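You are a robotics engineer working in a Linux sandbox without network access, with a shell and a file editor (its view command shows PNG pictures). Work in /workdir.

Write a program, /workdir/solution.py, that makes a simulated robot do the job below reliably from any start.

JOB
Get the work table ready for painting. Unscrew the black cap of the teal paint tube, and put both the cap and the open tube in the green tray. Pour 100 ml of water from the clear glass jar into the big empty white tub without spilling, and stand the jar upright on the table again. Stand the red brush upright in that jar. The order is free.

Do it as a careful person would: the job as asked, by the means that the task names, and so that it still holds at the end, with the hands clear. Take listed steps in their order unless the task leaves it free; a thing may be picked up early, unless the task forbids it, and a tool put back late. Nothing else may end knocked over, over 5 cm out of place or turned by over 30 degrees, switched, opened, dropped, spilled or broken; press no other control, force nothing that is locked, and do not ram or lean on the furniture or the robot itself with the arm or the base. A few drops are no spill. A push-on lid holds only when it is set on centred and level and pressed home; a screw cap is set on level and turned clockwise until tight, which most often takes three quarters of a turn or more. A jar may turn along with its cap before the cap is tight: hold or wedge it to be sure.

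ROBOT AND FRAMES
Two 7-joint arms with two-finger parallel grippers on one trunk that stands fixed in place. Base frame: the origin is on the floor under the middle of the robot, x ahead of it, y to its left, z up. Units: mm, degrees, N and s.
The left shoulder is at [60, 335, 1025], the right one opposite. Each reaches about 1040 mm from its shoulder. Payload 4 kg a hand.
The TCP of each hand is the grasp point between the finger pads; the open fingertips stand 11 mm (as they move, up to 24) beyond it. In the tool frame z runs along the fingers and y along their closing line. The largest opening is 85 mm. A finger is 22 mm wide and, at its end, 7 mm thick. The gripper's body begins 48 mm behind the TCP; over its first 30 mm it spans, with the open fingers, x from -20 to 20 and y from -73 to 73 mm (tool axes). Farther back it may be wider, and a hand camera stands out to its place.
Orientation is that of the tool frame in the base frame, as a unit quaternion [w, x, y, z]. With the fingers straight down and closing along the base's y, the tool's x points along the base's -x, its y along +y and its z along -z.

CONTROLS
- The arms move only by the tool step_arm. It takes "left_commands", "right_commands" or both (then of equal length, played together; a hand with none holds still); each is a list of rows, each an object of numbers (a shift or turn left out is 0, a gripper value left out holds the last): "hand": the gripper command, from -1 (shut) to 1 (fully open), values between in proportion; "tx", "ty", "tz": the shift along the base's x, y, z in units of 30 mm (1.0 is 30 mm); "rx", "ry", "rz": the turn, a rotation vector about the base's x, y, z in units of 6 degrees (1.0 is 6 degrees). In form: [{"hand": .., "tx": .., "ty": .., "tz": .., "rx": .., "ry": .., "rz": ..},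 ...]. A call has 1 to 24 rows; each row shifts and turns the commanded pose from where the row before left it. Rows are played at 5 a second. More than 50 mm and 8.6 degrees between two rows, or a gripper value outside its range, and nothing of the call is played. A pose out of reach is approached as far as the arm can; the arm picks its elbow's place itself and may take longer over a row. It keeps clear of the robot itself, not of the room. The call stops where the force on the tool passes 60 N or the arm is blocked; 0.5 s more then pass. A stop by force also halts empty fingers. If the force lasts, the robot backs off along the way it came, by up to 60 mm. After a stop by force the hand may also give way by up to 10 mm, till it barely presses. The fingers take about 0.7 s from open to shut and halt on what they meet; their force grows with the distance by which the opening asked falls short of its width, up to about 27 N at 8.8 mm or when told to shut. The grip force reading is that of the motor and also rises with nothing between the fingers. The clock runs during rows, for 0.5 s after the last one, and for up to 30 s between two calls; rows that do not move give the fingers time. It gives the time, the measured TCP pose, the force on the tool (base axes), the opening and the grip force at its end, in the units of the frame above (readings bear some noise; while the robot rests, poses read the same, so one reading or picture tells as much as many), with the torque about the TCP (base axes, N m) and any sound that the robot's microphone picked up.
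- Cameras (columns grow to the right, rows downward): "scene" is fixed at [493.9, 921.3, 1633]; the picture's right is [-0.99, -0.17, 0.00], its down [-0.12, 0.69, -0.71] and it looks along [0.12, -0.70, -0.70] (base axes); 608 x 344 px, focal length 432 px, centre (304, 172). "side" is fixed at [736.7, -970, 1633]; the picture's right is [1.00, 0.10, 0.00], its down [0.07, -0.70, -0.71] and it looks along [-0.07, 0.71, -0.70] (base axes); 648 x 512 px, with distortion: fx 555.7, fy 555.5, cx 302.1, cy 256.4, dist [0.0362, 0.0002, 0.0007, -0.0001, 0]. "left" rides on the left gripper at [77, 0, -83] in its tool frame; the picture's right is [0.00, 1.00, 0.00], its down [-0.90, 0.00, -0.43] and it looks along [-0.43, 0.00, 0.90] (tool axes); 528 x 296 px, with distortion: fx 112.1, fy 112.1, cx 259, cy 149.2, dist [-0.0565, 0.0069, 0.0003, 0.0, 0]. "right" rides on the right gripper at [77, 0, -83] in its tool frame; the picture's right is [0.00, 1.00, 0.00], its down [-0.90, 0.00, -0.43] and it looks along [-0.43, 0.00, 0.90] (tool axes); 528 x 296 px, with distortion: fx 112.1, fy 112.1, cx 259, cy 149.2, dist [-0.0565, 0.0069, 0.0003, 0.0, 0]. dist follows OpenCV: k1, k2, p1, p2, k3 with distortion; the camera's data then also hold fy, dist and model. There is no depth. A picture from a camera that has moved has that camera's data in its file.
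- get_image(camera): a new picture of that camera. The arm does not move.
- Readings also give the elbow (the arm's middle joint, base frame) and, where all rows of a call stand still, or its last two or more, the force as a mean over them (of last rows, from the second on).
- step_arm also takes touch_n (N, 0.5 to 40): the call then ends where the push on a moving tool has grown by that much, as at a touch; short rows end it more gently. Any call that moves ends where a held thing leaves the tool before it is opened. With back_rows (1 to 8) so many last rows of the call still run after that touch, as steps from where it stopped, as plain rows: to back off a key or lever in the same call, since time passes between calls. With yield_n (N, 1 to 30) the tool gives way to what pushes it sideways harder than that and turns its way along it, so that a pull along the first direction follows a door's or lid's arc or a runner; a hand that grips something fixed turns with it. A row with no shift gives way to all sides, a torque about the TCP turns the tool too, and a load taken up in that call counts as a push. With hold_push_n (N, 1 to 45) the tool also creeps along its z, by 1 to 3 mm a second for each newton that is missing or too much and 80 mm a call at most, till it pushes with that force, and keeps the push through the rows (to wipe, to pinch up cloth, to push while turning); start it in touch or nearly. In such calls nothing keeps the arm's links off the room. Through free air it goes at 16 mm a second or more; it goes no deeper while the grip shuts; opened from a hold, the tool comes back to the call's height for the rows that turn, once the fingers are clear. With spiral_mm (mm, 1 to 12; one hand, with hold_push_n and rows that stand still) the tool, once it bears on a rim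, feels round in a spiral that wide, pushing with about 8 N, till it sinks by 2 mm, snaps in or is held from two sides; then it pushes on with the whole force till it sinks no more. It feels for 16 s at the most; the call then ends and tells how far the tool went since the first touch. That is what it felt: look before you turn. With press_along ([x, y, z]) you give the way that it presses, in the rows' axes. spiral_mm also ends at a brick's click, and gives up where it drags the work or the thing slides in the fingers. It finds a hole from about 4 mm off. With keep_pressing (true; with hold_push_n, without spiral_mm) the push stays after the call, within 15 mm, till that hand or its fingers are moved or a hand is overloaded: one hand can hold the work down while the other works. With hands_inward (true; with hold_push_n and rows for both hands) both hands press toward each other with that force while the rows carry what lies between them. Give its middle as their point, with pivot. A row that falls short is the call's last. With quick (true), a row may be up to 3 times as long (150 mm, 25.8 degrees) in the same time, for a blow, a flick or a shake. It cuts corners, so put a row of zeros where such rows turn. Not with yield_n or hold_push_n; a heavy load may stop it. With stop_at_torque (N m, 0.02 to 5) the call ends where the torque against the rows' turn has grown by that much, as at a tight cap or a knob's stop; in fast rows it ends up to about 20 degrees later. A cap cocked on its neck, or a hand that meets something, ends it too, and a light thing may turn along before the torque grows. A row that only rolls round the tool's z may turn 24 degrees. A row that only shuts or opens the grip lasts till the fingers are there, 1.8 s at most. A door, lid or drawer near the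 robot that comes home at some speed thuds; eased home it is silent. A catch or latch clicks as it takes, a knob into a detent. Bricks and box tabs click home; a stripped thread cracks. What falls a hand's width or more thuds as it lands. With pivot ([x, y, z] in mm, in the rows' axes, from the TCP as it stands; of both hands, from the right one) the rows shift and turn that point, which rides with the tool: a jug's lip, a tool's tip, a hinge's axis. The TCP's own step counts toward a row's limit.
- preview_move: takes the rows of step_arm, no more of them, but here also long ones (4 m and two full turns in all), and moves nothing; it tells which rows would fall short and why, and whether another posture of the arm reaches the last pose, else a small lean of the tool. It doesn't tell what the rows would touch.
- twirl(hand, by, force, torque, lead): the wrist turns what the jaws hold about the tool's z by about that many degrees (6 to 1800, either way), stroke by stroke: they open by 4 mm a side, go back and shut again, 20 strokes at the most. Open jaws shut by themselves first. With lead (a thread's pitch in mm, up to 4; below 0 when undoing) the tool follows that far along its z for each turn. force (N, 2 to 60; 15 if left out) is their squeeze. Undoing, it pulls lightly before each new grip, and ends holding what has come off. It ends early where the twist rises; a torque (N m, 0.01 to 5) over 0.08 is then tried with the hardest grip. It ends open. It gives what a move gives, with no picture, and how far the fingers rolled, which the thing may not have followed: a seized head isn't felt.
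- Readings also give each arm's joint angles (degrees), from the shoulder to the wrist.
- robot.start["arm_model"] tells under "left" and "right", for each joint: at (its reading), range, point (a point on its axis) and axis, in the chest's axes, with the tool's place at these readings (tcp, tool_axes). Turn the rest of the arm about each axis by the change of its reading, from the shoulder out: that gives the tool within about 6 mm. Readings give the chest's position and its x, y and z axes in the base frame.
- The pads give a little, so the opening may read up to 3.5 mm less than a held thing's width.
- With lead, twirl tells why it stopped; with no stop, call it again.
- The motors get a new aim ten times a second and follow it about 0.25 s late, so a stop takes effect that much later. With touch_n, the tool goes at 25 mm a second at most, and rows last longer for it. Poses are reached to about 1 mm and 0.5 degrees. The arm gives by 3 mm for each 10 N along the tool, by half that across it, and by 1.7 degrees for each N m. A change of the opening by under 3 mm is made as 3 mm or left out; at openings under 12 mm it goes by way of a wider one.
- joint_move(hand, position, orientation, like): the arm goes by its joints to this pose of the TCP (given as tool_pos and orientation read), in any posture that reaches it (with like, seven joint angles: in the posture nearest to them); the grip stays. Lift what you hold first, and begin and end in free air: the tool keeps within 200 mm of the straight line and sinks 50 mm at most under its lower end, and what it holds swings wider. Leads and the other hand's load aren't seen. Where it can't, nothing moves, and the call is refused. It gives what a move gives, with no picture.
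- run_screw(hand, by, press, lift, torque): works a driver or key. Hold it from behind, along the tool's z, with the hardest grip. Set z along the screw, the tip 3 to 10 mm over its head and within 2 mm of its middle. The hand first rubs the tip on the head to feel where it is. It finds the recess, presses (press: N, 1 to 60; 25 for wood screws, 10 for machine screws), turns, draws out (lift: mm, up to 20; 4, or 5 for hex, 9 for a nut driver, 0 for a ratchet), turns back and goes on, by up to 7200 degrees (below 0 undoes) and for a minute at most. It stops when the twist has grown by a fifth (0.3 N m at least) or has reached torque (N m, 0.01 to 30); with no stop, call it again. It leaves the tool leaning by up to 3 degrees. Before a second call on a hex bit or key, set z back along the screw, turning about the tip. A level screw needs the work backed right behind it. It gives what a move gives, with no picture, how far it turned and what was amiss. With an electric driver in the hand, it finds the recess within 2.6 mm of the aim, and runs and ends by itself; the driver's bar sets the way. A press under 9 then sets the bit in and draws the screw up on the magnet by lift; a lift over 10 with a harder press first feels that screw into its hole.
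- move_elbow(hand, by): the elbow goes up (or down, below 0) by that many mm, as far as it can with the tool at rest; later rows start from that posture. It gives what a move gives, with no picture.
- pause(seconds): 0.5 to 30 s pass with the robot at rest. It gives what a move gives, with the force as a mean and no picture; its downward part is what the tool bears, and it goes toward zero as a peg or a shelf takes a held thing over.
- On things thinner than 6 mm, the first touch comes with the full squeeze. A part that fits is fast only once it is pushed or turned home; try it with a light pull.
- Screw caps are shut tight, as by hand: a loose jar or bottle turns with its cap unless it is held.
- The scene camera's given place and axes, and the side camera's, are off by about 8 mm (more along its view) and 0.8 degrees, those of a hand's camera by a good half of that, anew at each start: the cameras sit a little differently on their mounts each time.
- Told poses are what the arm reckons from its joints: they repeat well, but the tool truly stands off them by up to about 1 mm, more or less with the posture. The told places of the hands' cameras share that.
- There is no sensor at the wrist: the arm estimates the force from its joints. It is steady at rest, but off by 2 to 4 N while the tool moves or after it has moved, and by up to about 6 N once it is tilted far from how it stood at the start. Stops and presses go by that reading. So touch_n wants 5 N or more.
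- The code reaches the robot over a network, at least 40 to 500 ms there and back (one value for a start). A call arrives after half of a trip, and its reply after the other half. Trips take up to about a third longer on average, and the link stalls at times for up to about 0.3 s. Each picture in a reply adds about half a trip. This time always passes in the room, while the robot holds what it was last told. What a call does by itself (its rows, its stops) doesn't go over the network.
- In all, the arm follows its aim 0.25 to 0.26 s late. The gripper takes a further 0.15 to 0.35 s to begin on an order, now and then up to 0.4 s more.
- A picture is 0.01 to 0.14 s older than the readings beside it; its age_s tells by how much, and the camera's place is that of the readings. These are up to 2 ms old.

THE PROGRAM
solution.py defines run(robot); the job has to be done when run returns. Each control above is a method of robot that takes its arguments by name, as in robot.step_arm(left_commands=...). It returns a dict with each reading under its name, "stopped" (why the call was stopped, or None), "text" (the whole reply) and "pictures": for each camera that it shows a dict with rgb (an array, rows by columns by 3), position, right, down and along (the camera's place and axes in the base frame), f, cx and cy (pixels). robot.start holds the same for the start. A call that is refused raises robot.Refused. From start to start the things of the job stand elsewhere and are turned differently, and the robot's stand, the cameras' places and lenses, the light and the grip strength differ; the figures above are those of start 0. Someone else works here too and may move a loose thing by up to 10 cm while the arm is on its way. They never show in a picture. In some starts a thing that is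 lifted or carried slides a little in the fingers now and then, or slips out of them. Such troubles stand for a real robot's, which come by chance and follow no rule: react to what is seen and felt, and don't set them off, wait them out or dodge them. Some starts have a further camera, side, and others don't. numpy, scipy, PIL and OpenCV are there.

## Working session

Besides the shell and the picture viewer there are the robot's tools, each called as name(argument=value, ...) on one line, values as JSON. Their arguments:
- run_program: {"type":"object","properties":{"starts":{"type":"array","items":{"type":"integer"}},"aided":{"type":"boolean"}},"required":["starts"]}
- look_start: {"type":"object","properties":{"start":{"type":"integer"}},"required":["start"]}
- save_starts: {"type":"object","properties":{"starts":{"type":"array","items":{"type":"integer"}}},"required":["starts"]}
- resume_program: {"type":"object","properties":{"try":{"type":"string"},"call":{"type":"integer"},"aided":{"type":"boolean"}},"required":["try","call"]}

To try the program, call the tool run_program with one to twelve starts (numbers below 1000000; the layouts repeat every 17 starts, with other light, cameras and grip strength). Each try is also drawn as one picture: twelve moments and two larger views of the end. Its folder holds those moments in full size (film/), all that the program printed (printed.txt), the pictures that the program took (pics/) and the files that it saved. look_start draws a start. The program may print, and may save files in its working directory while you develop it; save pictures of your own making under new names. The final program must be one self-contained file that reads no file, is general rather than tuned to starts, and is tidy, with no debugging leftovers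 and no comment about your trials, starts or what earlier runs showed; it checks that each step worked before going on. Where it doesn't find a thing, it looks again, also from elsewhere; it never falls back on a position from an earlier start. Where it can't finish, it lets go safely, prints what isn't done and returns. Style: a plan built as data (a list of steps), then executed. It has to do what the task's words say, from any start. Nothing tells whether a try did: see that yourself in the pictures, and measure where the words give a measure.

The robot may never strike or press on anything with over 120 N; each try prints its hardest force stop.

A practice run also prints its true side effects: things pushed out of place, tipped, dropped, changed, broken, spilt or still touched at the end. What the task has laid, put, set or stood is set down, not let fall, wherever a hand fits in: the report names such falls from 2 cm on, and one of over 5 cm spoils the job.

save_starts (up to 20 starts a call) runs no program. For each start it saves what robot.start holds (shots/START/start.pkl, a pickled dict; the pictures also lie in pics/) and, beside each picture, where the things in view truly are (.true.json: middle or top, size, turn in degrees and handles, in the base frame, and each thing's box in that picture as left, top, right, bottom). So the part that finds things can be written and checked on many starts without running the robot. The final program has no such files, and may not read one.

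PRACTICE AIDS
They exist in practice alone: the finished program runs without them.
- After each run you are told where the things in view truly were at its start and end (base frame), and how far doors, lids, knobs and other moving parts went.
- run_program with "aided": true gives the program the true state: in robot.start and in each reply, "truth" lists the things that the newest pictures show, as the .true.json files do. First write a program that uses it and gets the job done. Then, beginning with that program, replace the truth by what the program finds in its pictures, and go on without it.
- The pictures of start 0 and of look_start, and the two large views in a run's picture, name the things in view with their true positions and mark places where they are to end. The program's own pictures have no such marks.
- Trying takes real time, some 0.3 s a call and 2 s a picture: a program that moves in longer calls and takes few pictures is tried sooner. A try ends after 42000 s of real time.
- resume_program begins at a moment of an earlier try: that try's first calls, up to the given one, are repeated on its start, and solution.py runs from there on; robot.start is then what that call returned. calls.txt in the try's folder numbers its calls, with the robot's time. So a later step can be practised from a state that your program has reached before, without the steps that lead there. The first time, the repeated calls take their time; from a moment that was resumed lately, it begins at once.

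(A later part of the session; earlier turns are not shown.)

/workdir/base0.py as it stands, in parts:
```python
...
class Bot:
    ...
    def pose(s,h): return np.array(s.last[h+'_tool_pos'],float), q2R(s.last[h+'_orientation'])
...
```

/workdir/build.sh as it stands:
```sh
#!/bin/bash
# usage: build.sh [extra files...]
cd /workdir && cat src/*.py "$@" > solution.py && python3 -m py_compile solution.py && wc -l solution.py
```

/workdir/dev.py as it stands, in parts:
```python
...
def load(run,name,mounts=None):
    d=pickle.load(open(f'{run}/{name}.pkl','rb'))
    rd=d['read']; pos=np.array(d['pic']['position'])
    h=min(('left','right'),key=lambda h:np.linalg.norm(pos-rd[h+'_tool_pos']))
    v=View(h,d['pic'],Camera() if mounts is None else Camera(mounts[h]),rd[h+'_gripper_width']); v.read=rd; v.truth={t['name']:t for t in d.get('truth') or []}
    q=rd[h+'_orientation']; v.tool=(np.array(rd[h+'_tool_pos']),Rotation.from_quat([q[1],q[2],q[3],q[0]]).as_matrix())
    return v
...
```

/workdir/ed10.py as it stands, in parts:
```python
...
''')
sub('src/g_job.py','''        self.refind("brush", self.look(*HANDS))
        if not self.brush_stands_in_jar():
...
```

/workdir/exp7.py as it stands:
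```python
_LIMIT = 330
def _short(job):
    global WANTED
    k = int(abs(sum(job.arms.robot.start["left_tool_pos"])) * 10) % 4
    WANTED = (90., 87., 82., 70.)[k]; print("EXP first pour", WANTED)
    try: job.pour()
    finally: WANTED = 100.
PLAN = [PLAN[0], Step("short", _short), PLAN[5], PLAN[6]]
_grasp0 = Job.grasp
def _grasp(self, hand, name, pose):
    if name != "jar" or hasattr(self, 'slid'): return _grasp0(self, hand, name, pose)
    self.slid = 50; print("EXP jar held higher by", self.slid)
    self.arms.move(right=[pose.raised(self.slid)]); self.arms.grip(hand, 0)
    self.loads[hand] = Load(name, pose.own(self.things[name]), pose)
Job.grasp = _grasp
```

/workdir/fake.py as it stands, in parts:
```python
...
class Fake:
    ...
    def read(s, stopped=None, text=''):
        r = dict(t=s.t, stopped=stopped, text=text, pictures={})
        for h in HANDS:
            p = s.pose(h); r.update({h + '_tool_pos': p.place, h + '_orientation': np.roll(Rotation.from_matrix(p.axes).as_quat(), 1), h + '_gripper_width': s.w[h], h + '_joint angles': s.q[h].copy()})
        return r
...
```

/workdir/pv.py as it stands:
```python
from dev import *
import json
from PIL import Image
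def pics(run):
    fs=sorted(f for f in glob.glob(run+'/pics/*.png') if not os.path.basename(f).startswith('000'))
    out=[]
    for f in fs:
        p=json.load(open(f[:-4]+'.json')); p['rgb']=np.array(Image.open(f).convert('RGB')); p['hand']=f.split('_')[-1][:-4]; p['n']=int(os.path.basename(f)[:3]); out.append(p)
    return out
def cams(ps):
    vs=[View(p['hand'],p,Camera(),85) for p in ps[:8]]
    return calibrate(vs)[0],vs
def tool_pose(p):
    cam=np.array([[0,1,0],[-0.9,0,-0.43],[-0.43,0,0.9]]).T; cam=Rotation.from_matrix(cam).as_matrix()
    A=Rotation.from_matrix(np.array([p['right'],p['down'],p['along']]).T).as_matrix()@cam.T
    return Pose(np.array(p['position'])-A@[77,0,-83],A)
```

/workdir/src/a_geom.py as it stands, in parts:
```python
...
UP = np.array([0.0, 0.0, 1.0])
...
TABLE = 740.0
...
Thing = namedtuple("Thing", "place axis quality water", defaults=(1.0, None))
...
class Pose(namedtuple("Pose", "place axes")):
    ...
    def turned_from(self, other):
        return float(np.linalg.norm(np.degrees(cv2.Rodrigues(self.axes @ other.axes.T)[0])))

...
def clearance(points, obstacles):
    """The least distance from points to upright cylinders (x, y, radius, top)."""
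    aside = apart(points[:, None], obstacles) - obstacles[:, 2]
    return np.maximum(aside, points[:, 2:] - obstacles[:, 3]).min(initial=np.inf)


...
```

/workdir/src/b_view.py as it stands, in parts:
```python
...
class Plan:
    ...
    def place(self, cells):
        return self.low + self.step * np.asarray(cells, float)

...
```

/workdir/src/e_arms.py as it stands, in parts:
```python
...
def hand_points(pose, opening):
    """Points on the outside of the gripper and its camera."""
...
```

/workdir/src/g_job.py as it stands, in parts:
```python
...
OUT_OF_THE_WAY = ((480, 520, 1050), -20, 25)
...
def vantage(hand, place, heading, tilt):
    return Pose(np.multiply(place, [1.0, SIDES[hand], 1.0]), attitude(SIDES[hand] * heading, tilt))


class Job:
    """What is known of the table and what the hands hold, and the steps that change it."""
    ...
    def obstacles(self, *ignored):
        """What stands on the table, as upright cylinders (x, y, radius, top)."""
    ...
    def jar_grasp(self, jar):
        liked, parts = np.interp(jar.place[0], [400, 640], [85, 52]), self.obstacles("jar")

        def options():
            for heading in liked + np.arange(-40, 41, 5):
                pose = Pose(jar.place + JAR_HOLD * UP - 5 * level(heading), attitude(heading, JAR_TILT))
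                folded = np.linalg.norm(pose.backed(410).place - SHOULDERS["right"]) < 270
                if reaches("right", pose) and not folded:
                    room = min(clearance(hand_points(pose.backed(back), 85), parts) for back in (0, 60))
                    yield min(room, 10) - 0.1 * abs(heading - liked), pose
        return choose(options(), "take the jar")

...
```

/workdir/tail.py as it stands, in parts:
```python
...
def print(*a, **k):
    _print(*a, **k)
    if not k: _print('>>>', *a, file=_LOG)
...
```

run_program(starts=[187,189,191], aided=true)

```text
start 187: the program ran to its end; ended at 149 s after 83 calls; force stops 0; side effects: none; picture: runs/024_start187/film.png
truly, at the start (base frame, mm): paint tube middle [637.0, -127.0, 754.0], turned 90.0 degrees; letter tray middle [830.0, -310.0, 757.0], turned 90.0 degrees; rinsing jar middle [639.0, 29.0, 790.0], turned 139.0 degrees; mixing tub middle [586.0, 449.0, 819.0], turned -42.0 degrees; work table top [850.0, 0.0, 740.0], turned 0.0 degrees; flat brush middle [921.0, 70.0, 855.0], turned 110.0 degrees
truly, at the end (base frame, mm): paint tube middle [637.0, -127.0, 754.0], turned 90.0 degrees; letter tray middle [830.0, -310.0, 757.0], turned 90.0 degrees; rinsing jar middle [640.0, 30.0, 790.0], turned 139.0 degrees; mixing tub middle [586.0, 449.0, 819.0], turned -42.0 degrees; work table top [850.0, 0.0, 740.0], turned 0.0 degrees; flat brush middle [921.0, 70.0, 855.0], turned 110.0 degrees; tube cap middle [690.0, -73.0, 760.0], turned 90.0 degrees; gesso pot lid middle [760.0, 108.0, 789.0], turned -90.0 degrees; gesso pot middle [760.0, 108.0, 766.0], turned -90.0 degrees; yellow paint pot lid middle [765.0, -80.0, 789.0], turned -90.0 degrees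; green paint pot lid middle [800.0, 12.0, 789.0], turned -90.0 degrees; yellow paint pot middle [765.0, -80.0, 766.0], turned -90.0 degrees; green paint pot middle [800.0, 12.0, 766.0], turned -90.0 degrees; varnish pot lid middle [795.0, 210.0, 789.0], turned -90.0 degrees; varnish pot middle [795.0, 210.0, 766.0], turned -90.0 degrees; brush pot middle [895.0, 60.0, 792.0], turned 0.0 degrees
truly, parts that move: small spray bottle trigger turns from 0 (shut) to 20 (open) degrees: -0 at the start, -0 to -0 on the way, -0 at the end
EXP first pour 87.0
EXP jar held higher by 50
The jar has slid down in the fingers.
The jar has given 80 ml.
The jar has given 95 ml.
The job is done.

start 189: the program ran to its end; ended at 222 s after 104 calls; force stops 0; side effects: none; picture: runs/024_start189/film.png
truly, at the start (base frame, mm): paint tube middle [587.0, -127.0, 754.0], turned 90.0 degrees; letter tray middle [720.0, -381.0, 757.0], turned -174.0 degrees; rinsing jar middle [598.0, 27.0, 790.0], turned 143.0 degrees; mixing tub middle [509.0, 223.0, 819.0], turned 93.0 degrees; work table top [800.0, 0.0, 740.0], turned 0.0 degrees; flat brush middle [871.0, 70.0, 855.0], turned 110.0 degrees; gesso pot lid middle [710.0, 108.0, 789.0], turned -90.0 degrees; gesso pot middle [710.0, 108.0, 766.0], turned -90.0 degrees; varnish pot lid middle [745.0, 210.0, 789.0], turned -90.0 degrees
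truly, at the end (base frame, mm): paint tube middle [587.0, -127.0, 754.0], turned 90.0 degrees; letter tray middle [720.0, -381.0, 757.0], turned -174.0 degrees; rinsing jar middle [635.0, 27.0, 790.0], turned 142.0 degrees; mixing tub middle [509.0, 223.0, 819.0], turned 93.0 degrees; work table top [800.0, 0.0, 740.0], turned 0.0 degrees; flat brush middle [871.0, 70.0, 855.0], turned 110.0 degrees; fan plug middle [775.0, 545.0, 784.0], turned 0.0 degrees; paint bottle middle [760.0, 705.0, 799.0], turned -40.0 degrees; sponge middle [735.0, 320.0, 756.0]; lid middle [822.0, 735.0, 863.0], turned -48.0 degrees
truly, parts that move: small spray bottle trigger turns from 0 (shut) to 20 (open) degrees: -0 at the start, -0 to -0 on the way, -0 at the end
EXP first pour 87.0
EXP jar held higher by 50
The jar has slid down in the fingers.
The jar has given 81 ml.
The jar needs another grasp.
The jar needs another grasp.
The jar needs another grasp.
The jar needs another grasp.
Setback in 'make sure of the 100 ml': the jar does not stay in one place.
The jar needs another grasp.
The jar needs another grasp.
The jar needs another grasp.
The jar needs another grasp.
Setback in 'make sure of the 100 ml': the jar does not stay in one place.
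Not done: make sure of the 100 ml.

start 191: the program ran to its end; ended at 217 s after 115 calls; force stops 0; side effects: none; picture: runs/024_start191/film.png
truly, at the start (base frame, mm): paint tube middle [537.0, -77.0, 754.0], turned 90.0 degrees; letter tray middle [583.0, -356.0, 757.0], turned -154.0 degrees; rinsing jar middle [393.0, 131.0, 790.0], turned -57.0 degrees; mixing tub middle [457.0, 330.0, 819.0], turned -126.0 degrees; work table top [750.0, 50.0, 740.0], turned 0.0 degrees; flat brush middle [821.0, 120.0, 855.0], turned 110.0 degrees; tube cap middle [590.0, -23.0, 760.0], turned 90.0 degrees; yellow paint pot lid middle [665.0, -30.0, 789.0], turned -90.0 degrees; yellow paint pot middle [665.0, -30.0, 766.0], turned -90.0 degrees
truly, at the end (base frame, mm): paint tube middle [537.0, -77.0, 754.0], turned 90.0 degrees; letter tray middle [583.0, -356.0, 757.0], turned -154.0 degrees; rinsing jar middle [427.0, 131.0, 790.0], turned -47.0 degrees; mixing tub middle [457.0, 330.0, 819.0], turned -126.0 degrees; work table top [750.0, 50.0, 740.0], turned 0.0 degrees; flat brush middle [821.0, 120.0, 855.0], turned 110.0 degrees; tube cap middle [590.0, -23.0, 760.0], turned 90.0 degrees; gesso pot lid middle [660.0, 158.0, 789.0], turned -90.0 degrees; gesso pot middle [660.0, 158.0, 766.0], turned -90.0 degrees; yellow paint pot lid middle [665.0, -30.0, 789.0], turned -90.0 degrees; yellow paint pot middle [665.0, -30.0, 766.0], turned -90.0 degrees; green paint pot lid middle [700.0, 62.0, 789.0], turned -90.0 degrees; green paint pot middle [700.0, 62.0, 766.0], turned -90.0 degrees; varnish pot lid middle [695.0, 260.0, 789.0], turned -90.0 degrees; varnish pot middle [695.0, 260.0, 766.0], turned -90.0 degrees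; brush pot middle [795.0, 110.0, 792.0], turned 0.0 degrees
truly, parts that move: small spray bottle trigger turns from 0 (shut) to 20 (open) degrees: -0 at the start, -0 to -0 on the way, -0 at the end
EXP first pour 70.0
EXP jar held higher by 50
The jar has slid down in the fingers.
Setback in 'short': the right hand fell short (stopped in row 7 (right hand): the held thing left the tool; the commanded pose is now the measured one).
The jar is out of the right hand.
EXP first pour 70.0
The jar has given 68 ml.
The jar has given 97 ml.
The job is done.
```

```bash
cd /workdir && L=runs/024_start189/log.txt; n=$(grep -n "has given" $L | head -1 | cut -d: -f1); sed -n "$((n-2)),$((n+22))p" $L | grep -v " img " | cut -c1-150; echo; L=runs/024_start191/log.txt; n=$(grep -n "has slid" $L | head -1 | cut -d: -f1); sed -n "$((n-4)),$((n+20))p" $L | cut -c1-175 | grep -v "find_t\|find_b"
```

```text
     gauge_jar [634.   26.3 740. ] h0.0 r90.0 q0.41 w44.9 0.17s
>>> The jar has given 81 ml.
60 t119.1 rows5 move<reach_for_jar<pour r[ 603   17 1000] w85.2 g0 F[ 4 -1  1] q[ 62  33  26 120 -27 -38   0]  
61 t121.0 rows5 move<close_in<reach_for_jar r[549  -1 878] w85.2 g0 F[2 1 1] q[ 63  51  20 131 -27 -63 -15]  
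     find_jar [637.8  27.2 740. ] h0.0 r90.0 q0.59 w44.9 0.13s
>>> The jar needs another grasp.
63 t125.0 rows10 move<close_in<reach_for_jar r[589 -48 879] w85.2 g0 F[ 0 -2  1] q[  7  50   3 120  55 -66  -9]  
     find_jar [634.3  28.  740. ] h0.0 r90.0 q0.56 w44.9 0.13s
>>> The jar needs another grasp.
65 t128.8 rows10 move<close_in<reach_for_jar r[549   1 878] w85.2 g0 F[ 3 -2  2] q[ 65  51  23 131 -26 -61 -17]  
     find_jar [637.3  26.9 740. ] h0.0 r90.0 q0.59 w44.9 0.13s
>>> The jar needs another grasp.
67 t132.9 rows10 move<close_in<reach_for_jar r[589 -49 879] w85.2 g0 F[ 2 -3  3] q[  7  50   2 120  55 -66  -9]  
     find_jar [634.1  27.5 740. ] h0.0 r90.0 q0.58 w44.9 0.13s
>>> The jar needs another grasp.
>>> Setback in 'make sure of the 100 ml': the jar does not stay in one place.
69 t135.4 pause take_note_of_losses<regroup   
70 t136.4 rows1 grip<open_fingers<lift_clear l[ 380  620 1120] w85.2 g0 F[-1  1  2] q[-53  29  20  69 -40 110 128]  
71 t138.3 rows5 lift_clear<regroup l[ 361  654 1167] w85.2 g0 F[ 0 -1  2] q[-66  32   5  54 -36 118 120]  
72 t139.3 rows1 grip<open_fingers<lift_clear r[589 -49 880] w85.2 g0 F[ 2 -2  3] q[  7  50   2 121  55 -66  -9]  

28 t53.4 rows1 grip<_grasp<pour r[391 130 833] w79.5 g21 F[0 0 0] q[ 16  59 -18 123  55 -57  11]  
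29 t57.0 rows13 move<pour r[ 483  312 1021] w79.5 g21 F[ 0  1 -3] q[ 58  38   4  98  12 -28 -11]  
30 img right look<look<see_held_jar jar[484 313 975]/1
     find_held_jar [484.2 313.  925. ] h0.0 r90.0 q0.59  0.11s
>>> The jar has slid down in the fingers.
31 t61.3 rows15 move<put_back<pour r[429 130 901] w79.5 g20 F[ 1  0 -4] q[ 20  48  -9 119  65 -57 -11]  
32 t64.4 rows11 feel<set_down<put_back r[429 129 848] w79.5 g20 F[ 0 -1 -3] q[ 20  56  -8 118  62 -61  -3]  
33 t66.7 rows12 feel<set_down<put_back r[428 130 836] w79.5 g21 F[ 0  0 -1] q[ 20  58  -9 117  62 -61  -1] STOP stopped in row 8 (right hand): the force on the tool changed by
34 t68.0 rows1 grip<open_fingers<put_back r[429 130 836] w85.1 g0 F[0 0 2] q[ 20  58  -9 117  62 -61  -1]  
35 t69.8 rows5 move<put_back<pour r[420  35 919] w85.1 g0 F[-1 -1  1] q[  8  43  -6 126  77 -64 -10]  
36 t71.1 rows3 move<reach_for_jar<pour r[ 420   35 1000] w85.1 g0 F[-1  0  0] q[  7  30  -7 125  84 -61 -26]  
37 t72.7 rows4 move<close_in<reach_for_jar r[415  44 878] w85.1 g0 F[ 0 -1  3] q[ 11  50  -6 130  65 -66   2]  
38 img right look<look<close_in jar[428 131 790]/0
     find_jar [427.3 135.  740. ] h0.0 r90.0 q0.57 w61.9 0.13s
39 t74.5 rows3 move<close_in<reach_for_jar r[417  72 820] w85.1 g0 F[ 0 -2  2] q[ 15  60  -6 125  60 -68   7]  
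40 img right look<look<close_in 
     find_jar [427.2 136.1 740. ] h0.0 r90.0 q0.51 w58.7 0.14s
41 t77.2 rows7 feel<gauge<reach_for_jar r[422 104 809] w85.1 g0 F[0 0 0] q[ 18  62  -8 122  56 -66   7]  
42 img right look<look<gauge 
43 t79.5 rows6 feel<gauge<reach_for_jar r[426 132 798] w85.1 g0 F[0 0 1] q[ 22  63  -8 118  53 -65   6]  
44 img right look<look<gauge 
     gauge_jar [428.2 131.7 740. ] h0.0 r90.0 q0.45 w62.5 0.15s
45 t81.5 rows4 feel<grasp<_grasp r[427 131 782] w85.1 g0 F[0 0 1] q[ 22  66  -8 118  52 -66   8]  
46 t83.6 rows1 grip<grasp<_grasp r[427 131 782] w78.4 g21 F[-1 -1  2] q[ 22  66  -8 118  53 -66   8]  
47 t85.6 rows14 move<pour r[427 131 960] w62.7 g3 F[-1  0  1] q[ 18  38 -14 122  61 -51 -15] STOP stopped in row 7 (right hand): the held thing left the tool; the commanded po
```

```bash
cd /workdir && python3 - <<'E'
def sub(f,a,b):
    s=open(f).read(); assert s.count(a)==1,(f,a); open(f,'w').write(s.replace(a,b))
sub('src/g_job.py','''        liked, parts = np.interp(jar.place[0], [400, 640], [85, 52]), self.obstacles("jar")
''','''        """The pose in which to take the jar from the side; a hand that is nearly so turned keeps its heading if it can."""
        liked, parts, now = np.interp(jar.place[0], [400, 640], [85, 52]), self.obstacles("jar"), self.arms.pose("right")
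''')
sub('src/g_job.py','''yield min(room, 10) - 0.1 * abs(heading - liked), pose''','''yield min(room, 10) - 0.1 * abs(heading - liked) - 0.2 * min(pose.turned_from(now), 30), pose''')
E
cat > g30.py <<'E'
from pv import *
import types
d=pickle.load(open('runs/024_start189/p062.pkl','rb'))
job=Job(types.SimpleNamespace(start=d['read'])); job.things={k:Thing(*v) for k,v in d['things'].items()}
job.pots=[np.array(p,float) for p in ((710,108),(715,-80),(750,12),(745,210))]
rng=np.random.default_rng(0); flips=0; worst=99; n=0
for x in range(560,665,8):
  for y in range(-40,200,20):
    if clearance(np.array([[x,y,TABLE]]),job.obstacles('jar','tube','cap'))<55: continue
    now=vantage('right',*OUT_OF_THE_WAY); job.arms.pose=lambda h:now; f=0
    try:
        for k in range(6):
            p=job.jar_grasp(Thing(np.array([x,y,TABLE])+np.r_[rng.uniform(-3,3,2),0],UP))
            f+=k>0 and p.turned_from(now)>22; now=p
    except Setback: print('none',x,y); continue
    n+=1; flips+=f>1; worst=min(worst,clearance(hand_points(p,85),job.obstacles('jar','tube','cap')))
print(n,'spots; flipping more than once:',flips,'least room %.1f'%worst)
E
python3 g30.py; ./build.sh tail.py exp7.py
```

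```text
82 spots; flipping more than once: 0 least room -15.9
1713 solution.py
```

```bash
cd /workdir && cat >> g30.py <<'E'
P=job.obstacles('jar','tube','cap'); out=[]
for x in range(560,665,8):
  for y in range(-40,200,20):
    j=Thing(np.array([x,y,TABLE]),UP)
    if clearance(j.place[None],P)<55: continue
    now=vantage('right',*OUT_OF_THE_WAY); job.arms.pose=lambda h:now; free=job.jar_grasp(j); r0=clearance(hand_points(free,85),P); r1=99
    for dx in (-3,3):
        now=vantage('right',*OUT_OF_THE_WAY); now=job.jar_grasp(Thing(j.place+[dx,0,0],UP)); r1=min(r1,clearance(hand_points(job.jar_grasp(j),85),P))
    if min(r0,r1)<4: out.append((x,y,round(r0),round(r1)))
print(out)
E
python3 g30.py | tail -1
```

```text
[(592, -40, 4, 4), (600, -40, -3, -3), (608, -40, -3, -3), (616, -40, 17, -1), (648, 180, -16, -16), (656, 0, 9, 3), (656, 20, 3, 3)]
```

```bash
cd /workdir && sed -i 's/yield min(room, 10) - 0.1 \* abs(heading - liked) - 0.2/yield min(room, 10, 3 * room - 4) - 0.1 * abs(heading - liked) - 0.2/' src/g_job.py && python3 g30.py && ./build.sh && awk 'length>130' solution.py | wc -l && timeout 500 python3 fake.py 2>&1 | grep -c "The job is done"; ./build.sh tail.py exp7.py
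```

```text
82 spots; flipping more than once: 2 least room -15.9
[(592, -40, 4, 4), (600, -40, -3, -3), (608, -40, -3, -3), (616, -40, -1, -1), (648, 180, -15, -16), (656, 20, 3, 3)]
1637 solution.py
0
17
1713 solution.py
```

run_program(starts=[189], aided=true)

```text
start 189: the program ran to its end; ended at 216 s after 107 calls; force stops 0; side effects: none; picture: runs/025_start189/film.png
truly, at the start (base frame, mm): paint tube middle [587.0, -127.0, 754.0], turned 90.0 degrees; letter tray middle [720.0, -381.0, 757.0], turned -174.0 degrees; rinsing jar middle [598.0, 27.0, 790.0], turned 143.0 degrees; mixing tub middle [509.0, 223.0, 819.0], turned 93.0 degrees; work table top [800.0, 0.0, 740.0], turned 0.0 degrees; flat brush middle [871.0, 70.0, 855.0], turned 110.0 degrees; gesso pot lid middle [710.0, 108.0, 789.0], turned -90.0 degrees; gesso pot middle [710.0, 108.0, 766.0], turned -90.0 degrees; varnish pot lid middle [745.0, 210.0, 789.0], turned -90.0 degrees
truly, at the end (base frame, mm): paint tube middle [587.0, -127.0, 754.0], turned 90.0 degrees; letter tray middle [720.0, -381.0, 757.0], turned -174.0 degrees; rinsing jar middle [634.0, 28.0, 790.0], turned 143.0 degrees; mixing tub middle [509.0, 223.0, 819.0], turned 93.0 degrees; work table top [800.0, 0.0, 740.0], turned 0.0 degrees; flat brush middle [871.0, 70.0, 855.0], turned 110.0 degrees; tube cap middle [640.0, -73.0, 760.0], turned 90.0 degrees; gesso pot lid middle [710.0, 108.0, 789.0], turned -90.0 degrees; green paint pot lid middle [750.0, 12.0, 789.0], turned -90.0 degrees; gesso pot middle [710.0, 108.0, 766.0], turned -90.0 degrees; yellow paint pot lid middle [715.0, -80.0, 789.0], turned -90.0 degrees; green paint pot middle [750.0, 12.0, 766.0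], turned -90.0 degrees; yellow paint pot middle [715.0, -80.0, 766.0], turned -90.0 degrees; varnish pot lid middle [745.0, 210.0, 789.0], turned -90.0 degrees; varnish pot middle [745.0, 210.0, 766.0], turned -90.0 degrees; brush pot middle [845.0, 60.0, 792.0], turned 0.0 degrees
truly, parts that move: small spray bottle trigger turns from 0 (shut) to 20 (open) degrees: -0 at the start, -0 to -0 on the way, -0 at the end
EXP first pour 87.0
EXP jar held higher by 50
The jar has slid down in the fingers.
The jar has given 79 ml.
The jar has given 92 ml.
The jar has given 95 ml.
The job is done.
```

```bash
cd /workdir && ./build.sh && cp -r src src_bak9; for r in 025_start189 024_start189 024_start187 024_start191 023_start172 023_start170 023_start175 023_start173; do echo $r $(grep "gauge_jar" runs/$r/log.txt | sed 's/.*q\([0-9.]*\) w\([0-9.]*\).*/\2/') "| held:" $(grep "find_held_jar" runs/$r/log.txt | sed 's/.*\[\(.*\)\].*/[\1]/' | tr -s ' ') "| true:" $(grep "see_held_jar" runs/$r/log.txt | grep -o "jar\[[^]]*\]/[0-9]*"); done
```

```text
1637 solution.py
025_start189 62.9 62.3 44.5 44.6 41.4 41.6 40.7 | held: [534.1 200.8 929. ] [533.4 202. 978.7] [534.5 203.4 979. ] [533.4 203.4 978.4] | true: jar[534 202 979]/0 jar[ 533 203 1029]/0 jar[ 534 205 1029]/0 jar[ 533 205 1028]/0
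024_start189 63.7 62.3 44.9 | held: [534.9 201.7 926.6] [536.4 206.4 975.6] | true: jar[534 203 978]/0 jar[ 533 203 1028]/0
024_start187 62.5 63.6 44.0 43.9 40.3 | held: [613.6 428.6 928.3] [615.8 435. 974.6] [613.6 432.4 979.2] | true: jar[615 429 978]/1 jar[ 613 430 1028]/0 jar[ 615 432 1029]/0
024_start191 62.5 62.5 62.0 46.6 46.5 39.9 | held: [484.2 313. 925. ] [484.5 317.6 975.6] [483.2 312. 979. ] | true: jar[484 313 975]/1 jar[ 483 312 1029]/0 jar[ 483 312 1029]/0
023_start172 62.8 45.3 44.4 40.1 | held: [536.3 202.2 978.9] [536.3 204.2 977.6] | true: jar[ 535 200 1029]/0 jar[ 533 200 1029]/0
023_start170 62.3 45.0 | held: [612.8 430.9 979.3] | true: jar[ 612 432 1029]/0
023_start175 62.0 42.1 41.9 38.6 | held: [549.3 409.3 979. ] [545.3 406.8 981.3] | true: jar[ 548 406 1029]/0 jar[ 546 407 1030]/0
023_start173 62.0 42.6 42.9 38.7 | held: [465.9 313. 978.5] [466.7 319.2 979.6] | true: jar[ 466 312 1028]/0 jar[ 465 318 1029]/0
```

```bash
cd /workdir && cp solution.py final_c.txt && md5sum solution.py && grep -c "_log\|EXP\|pickle" solution.py
```

```text
be1d264b64ecee0a641797cd98df1e48  solution.py
0
```

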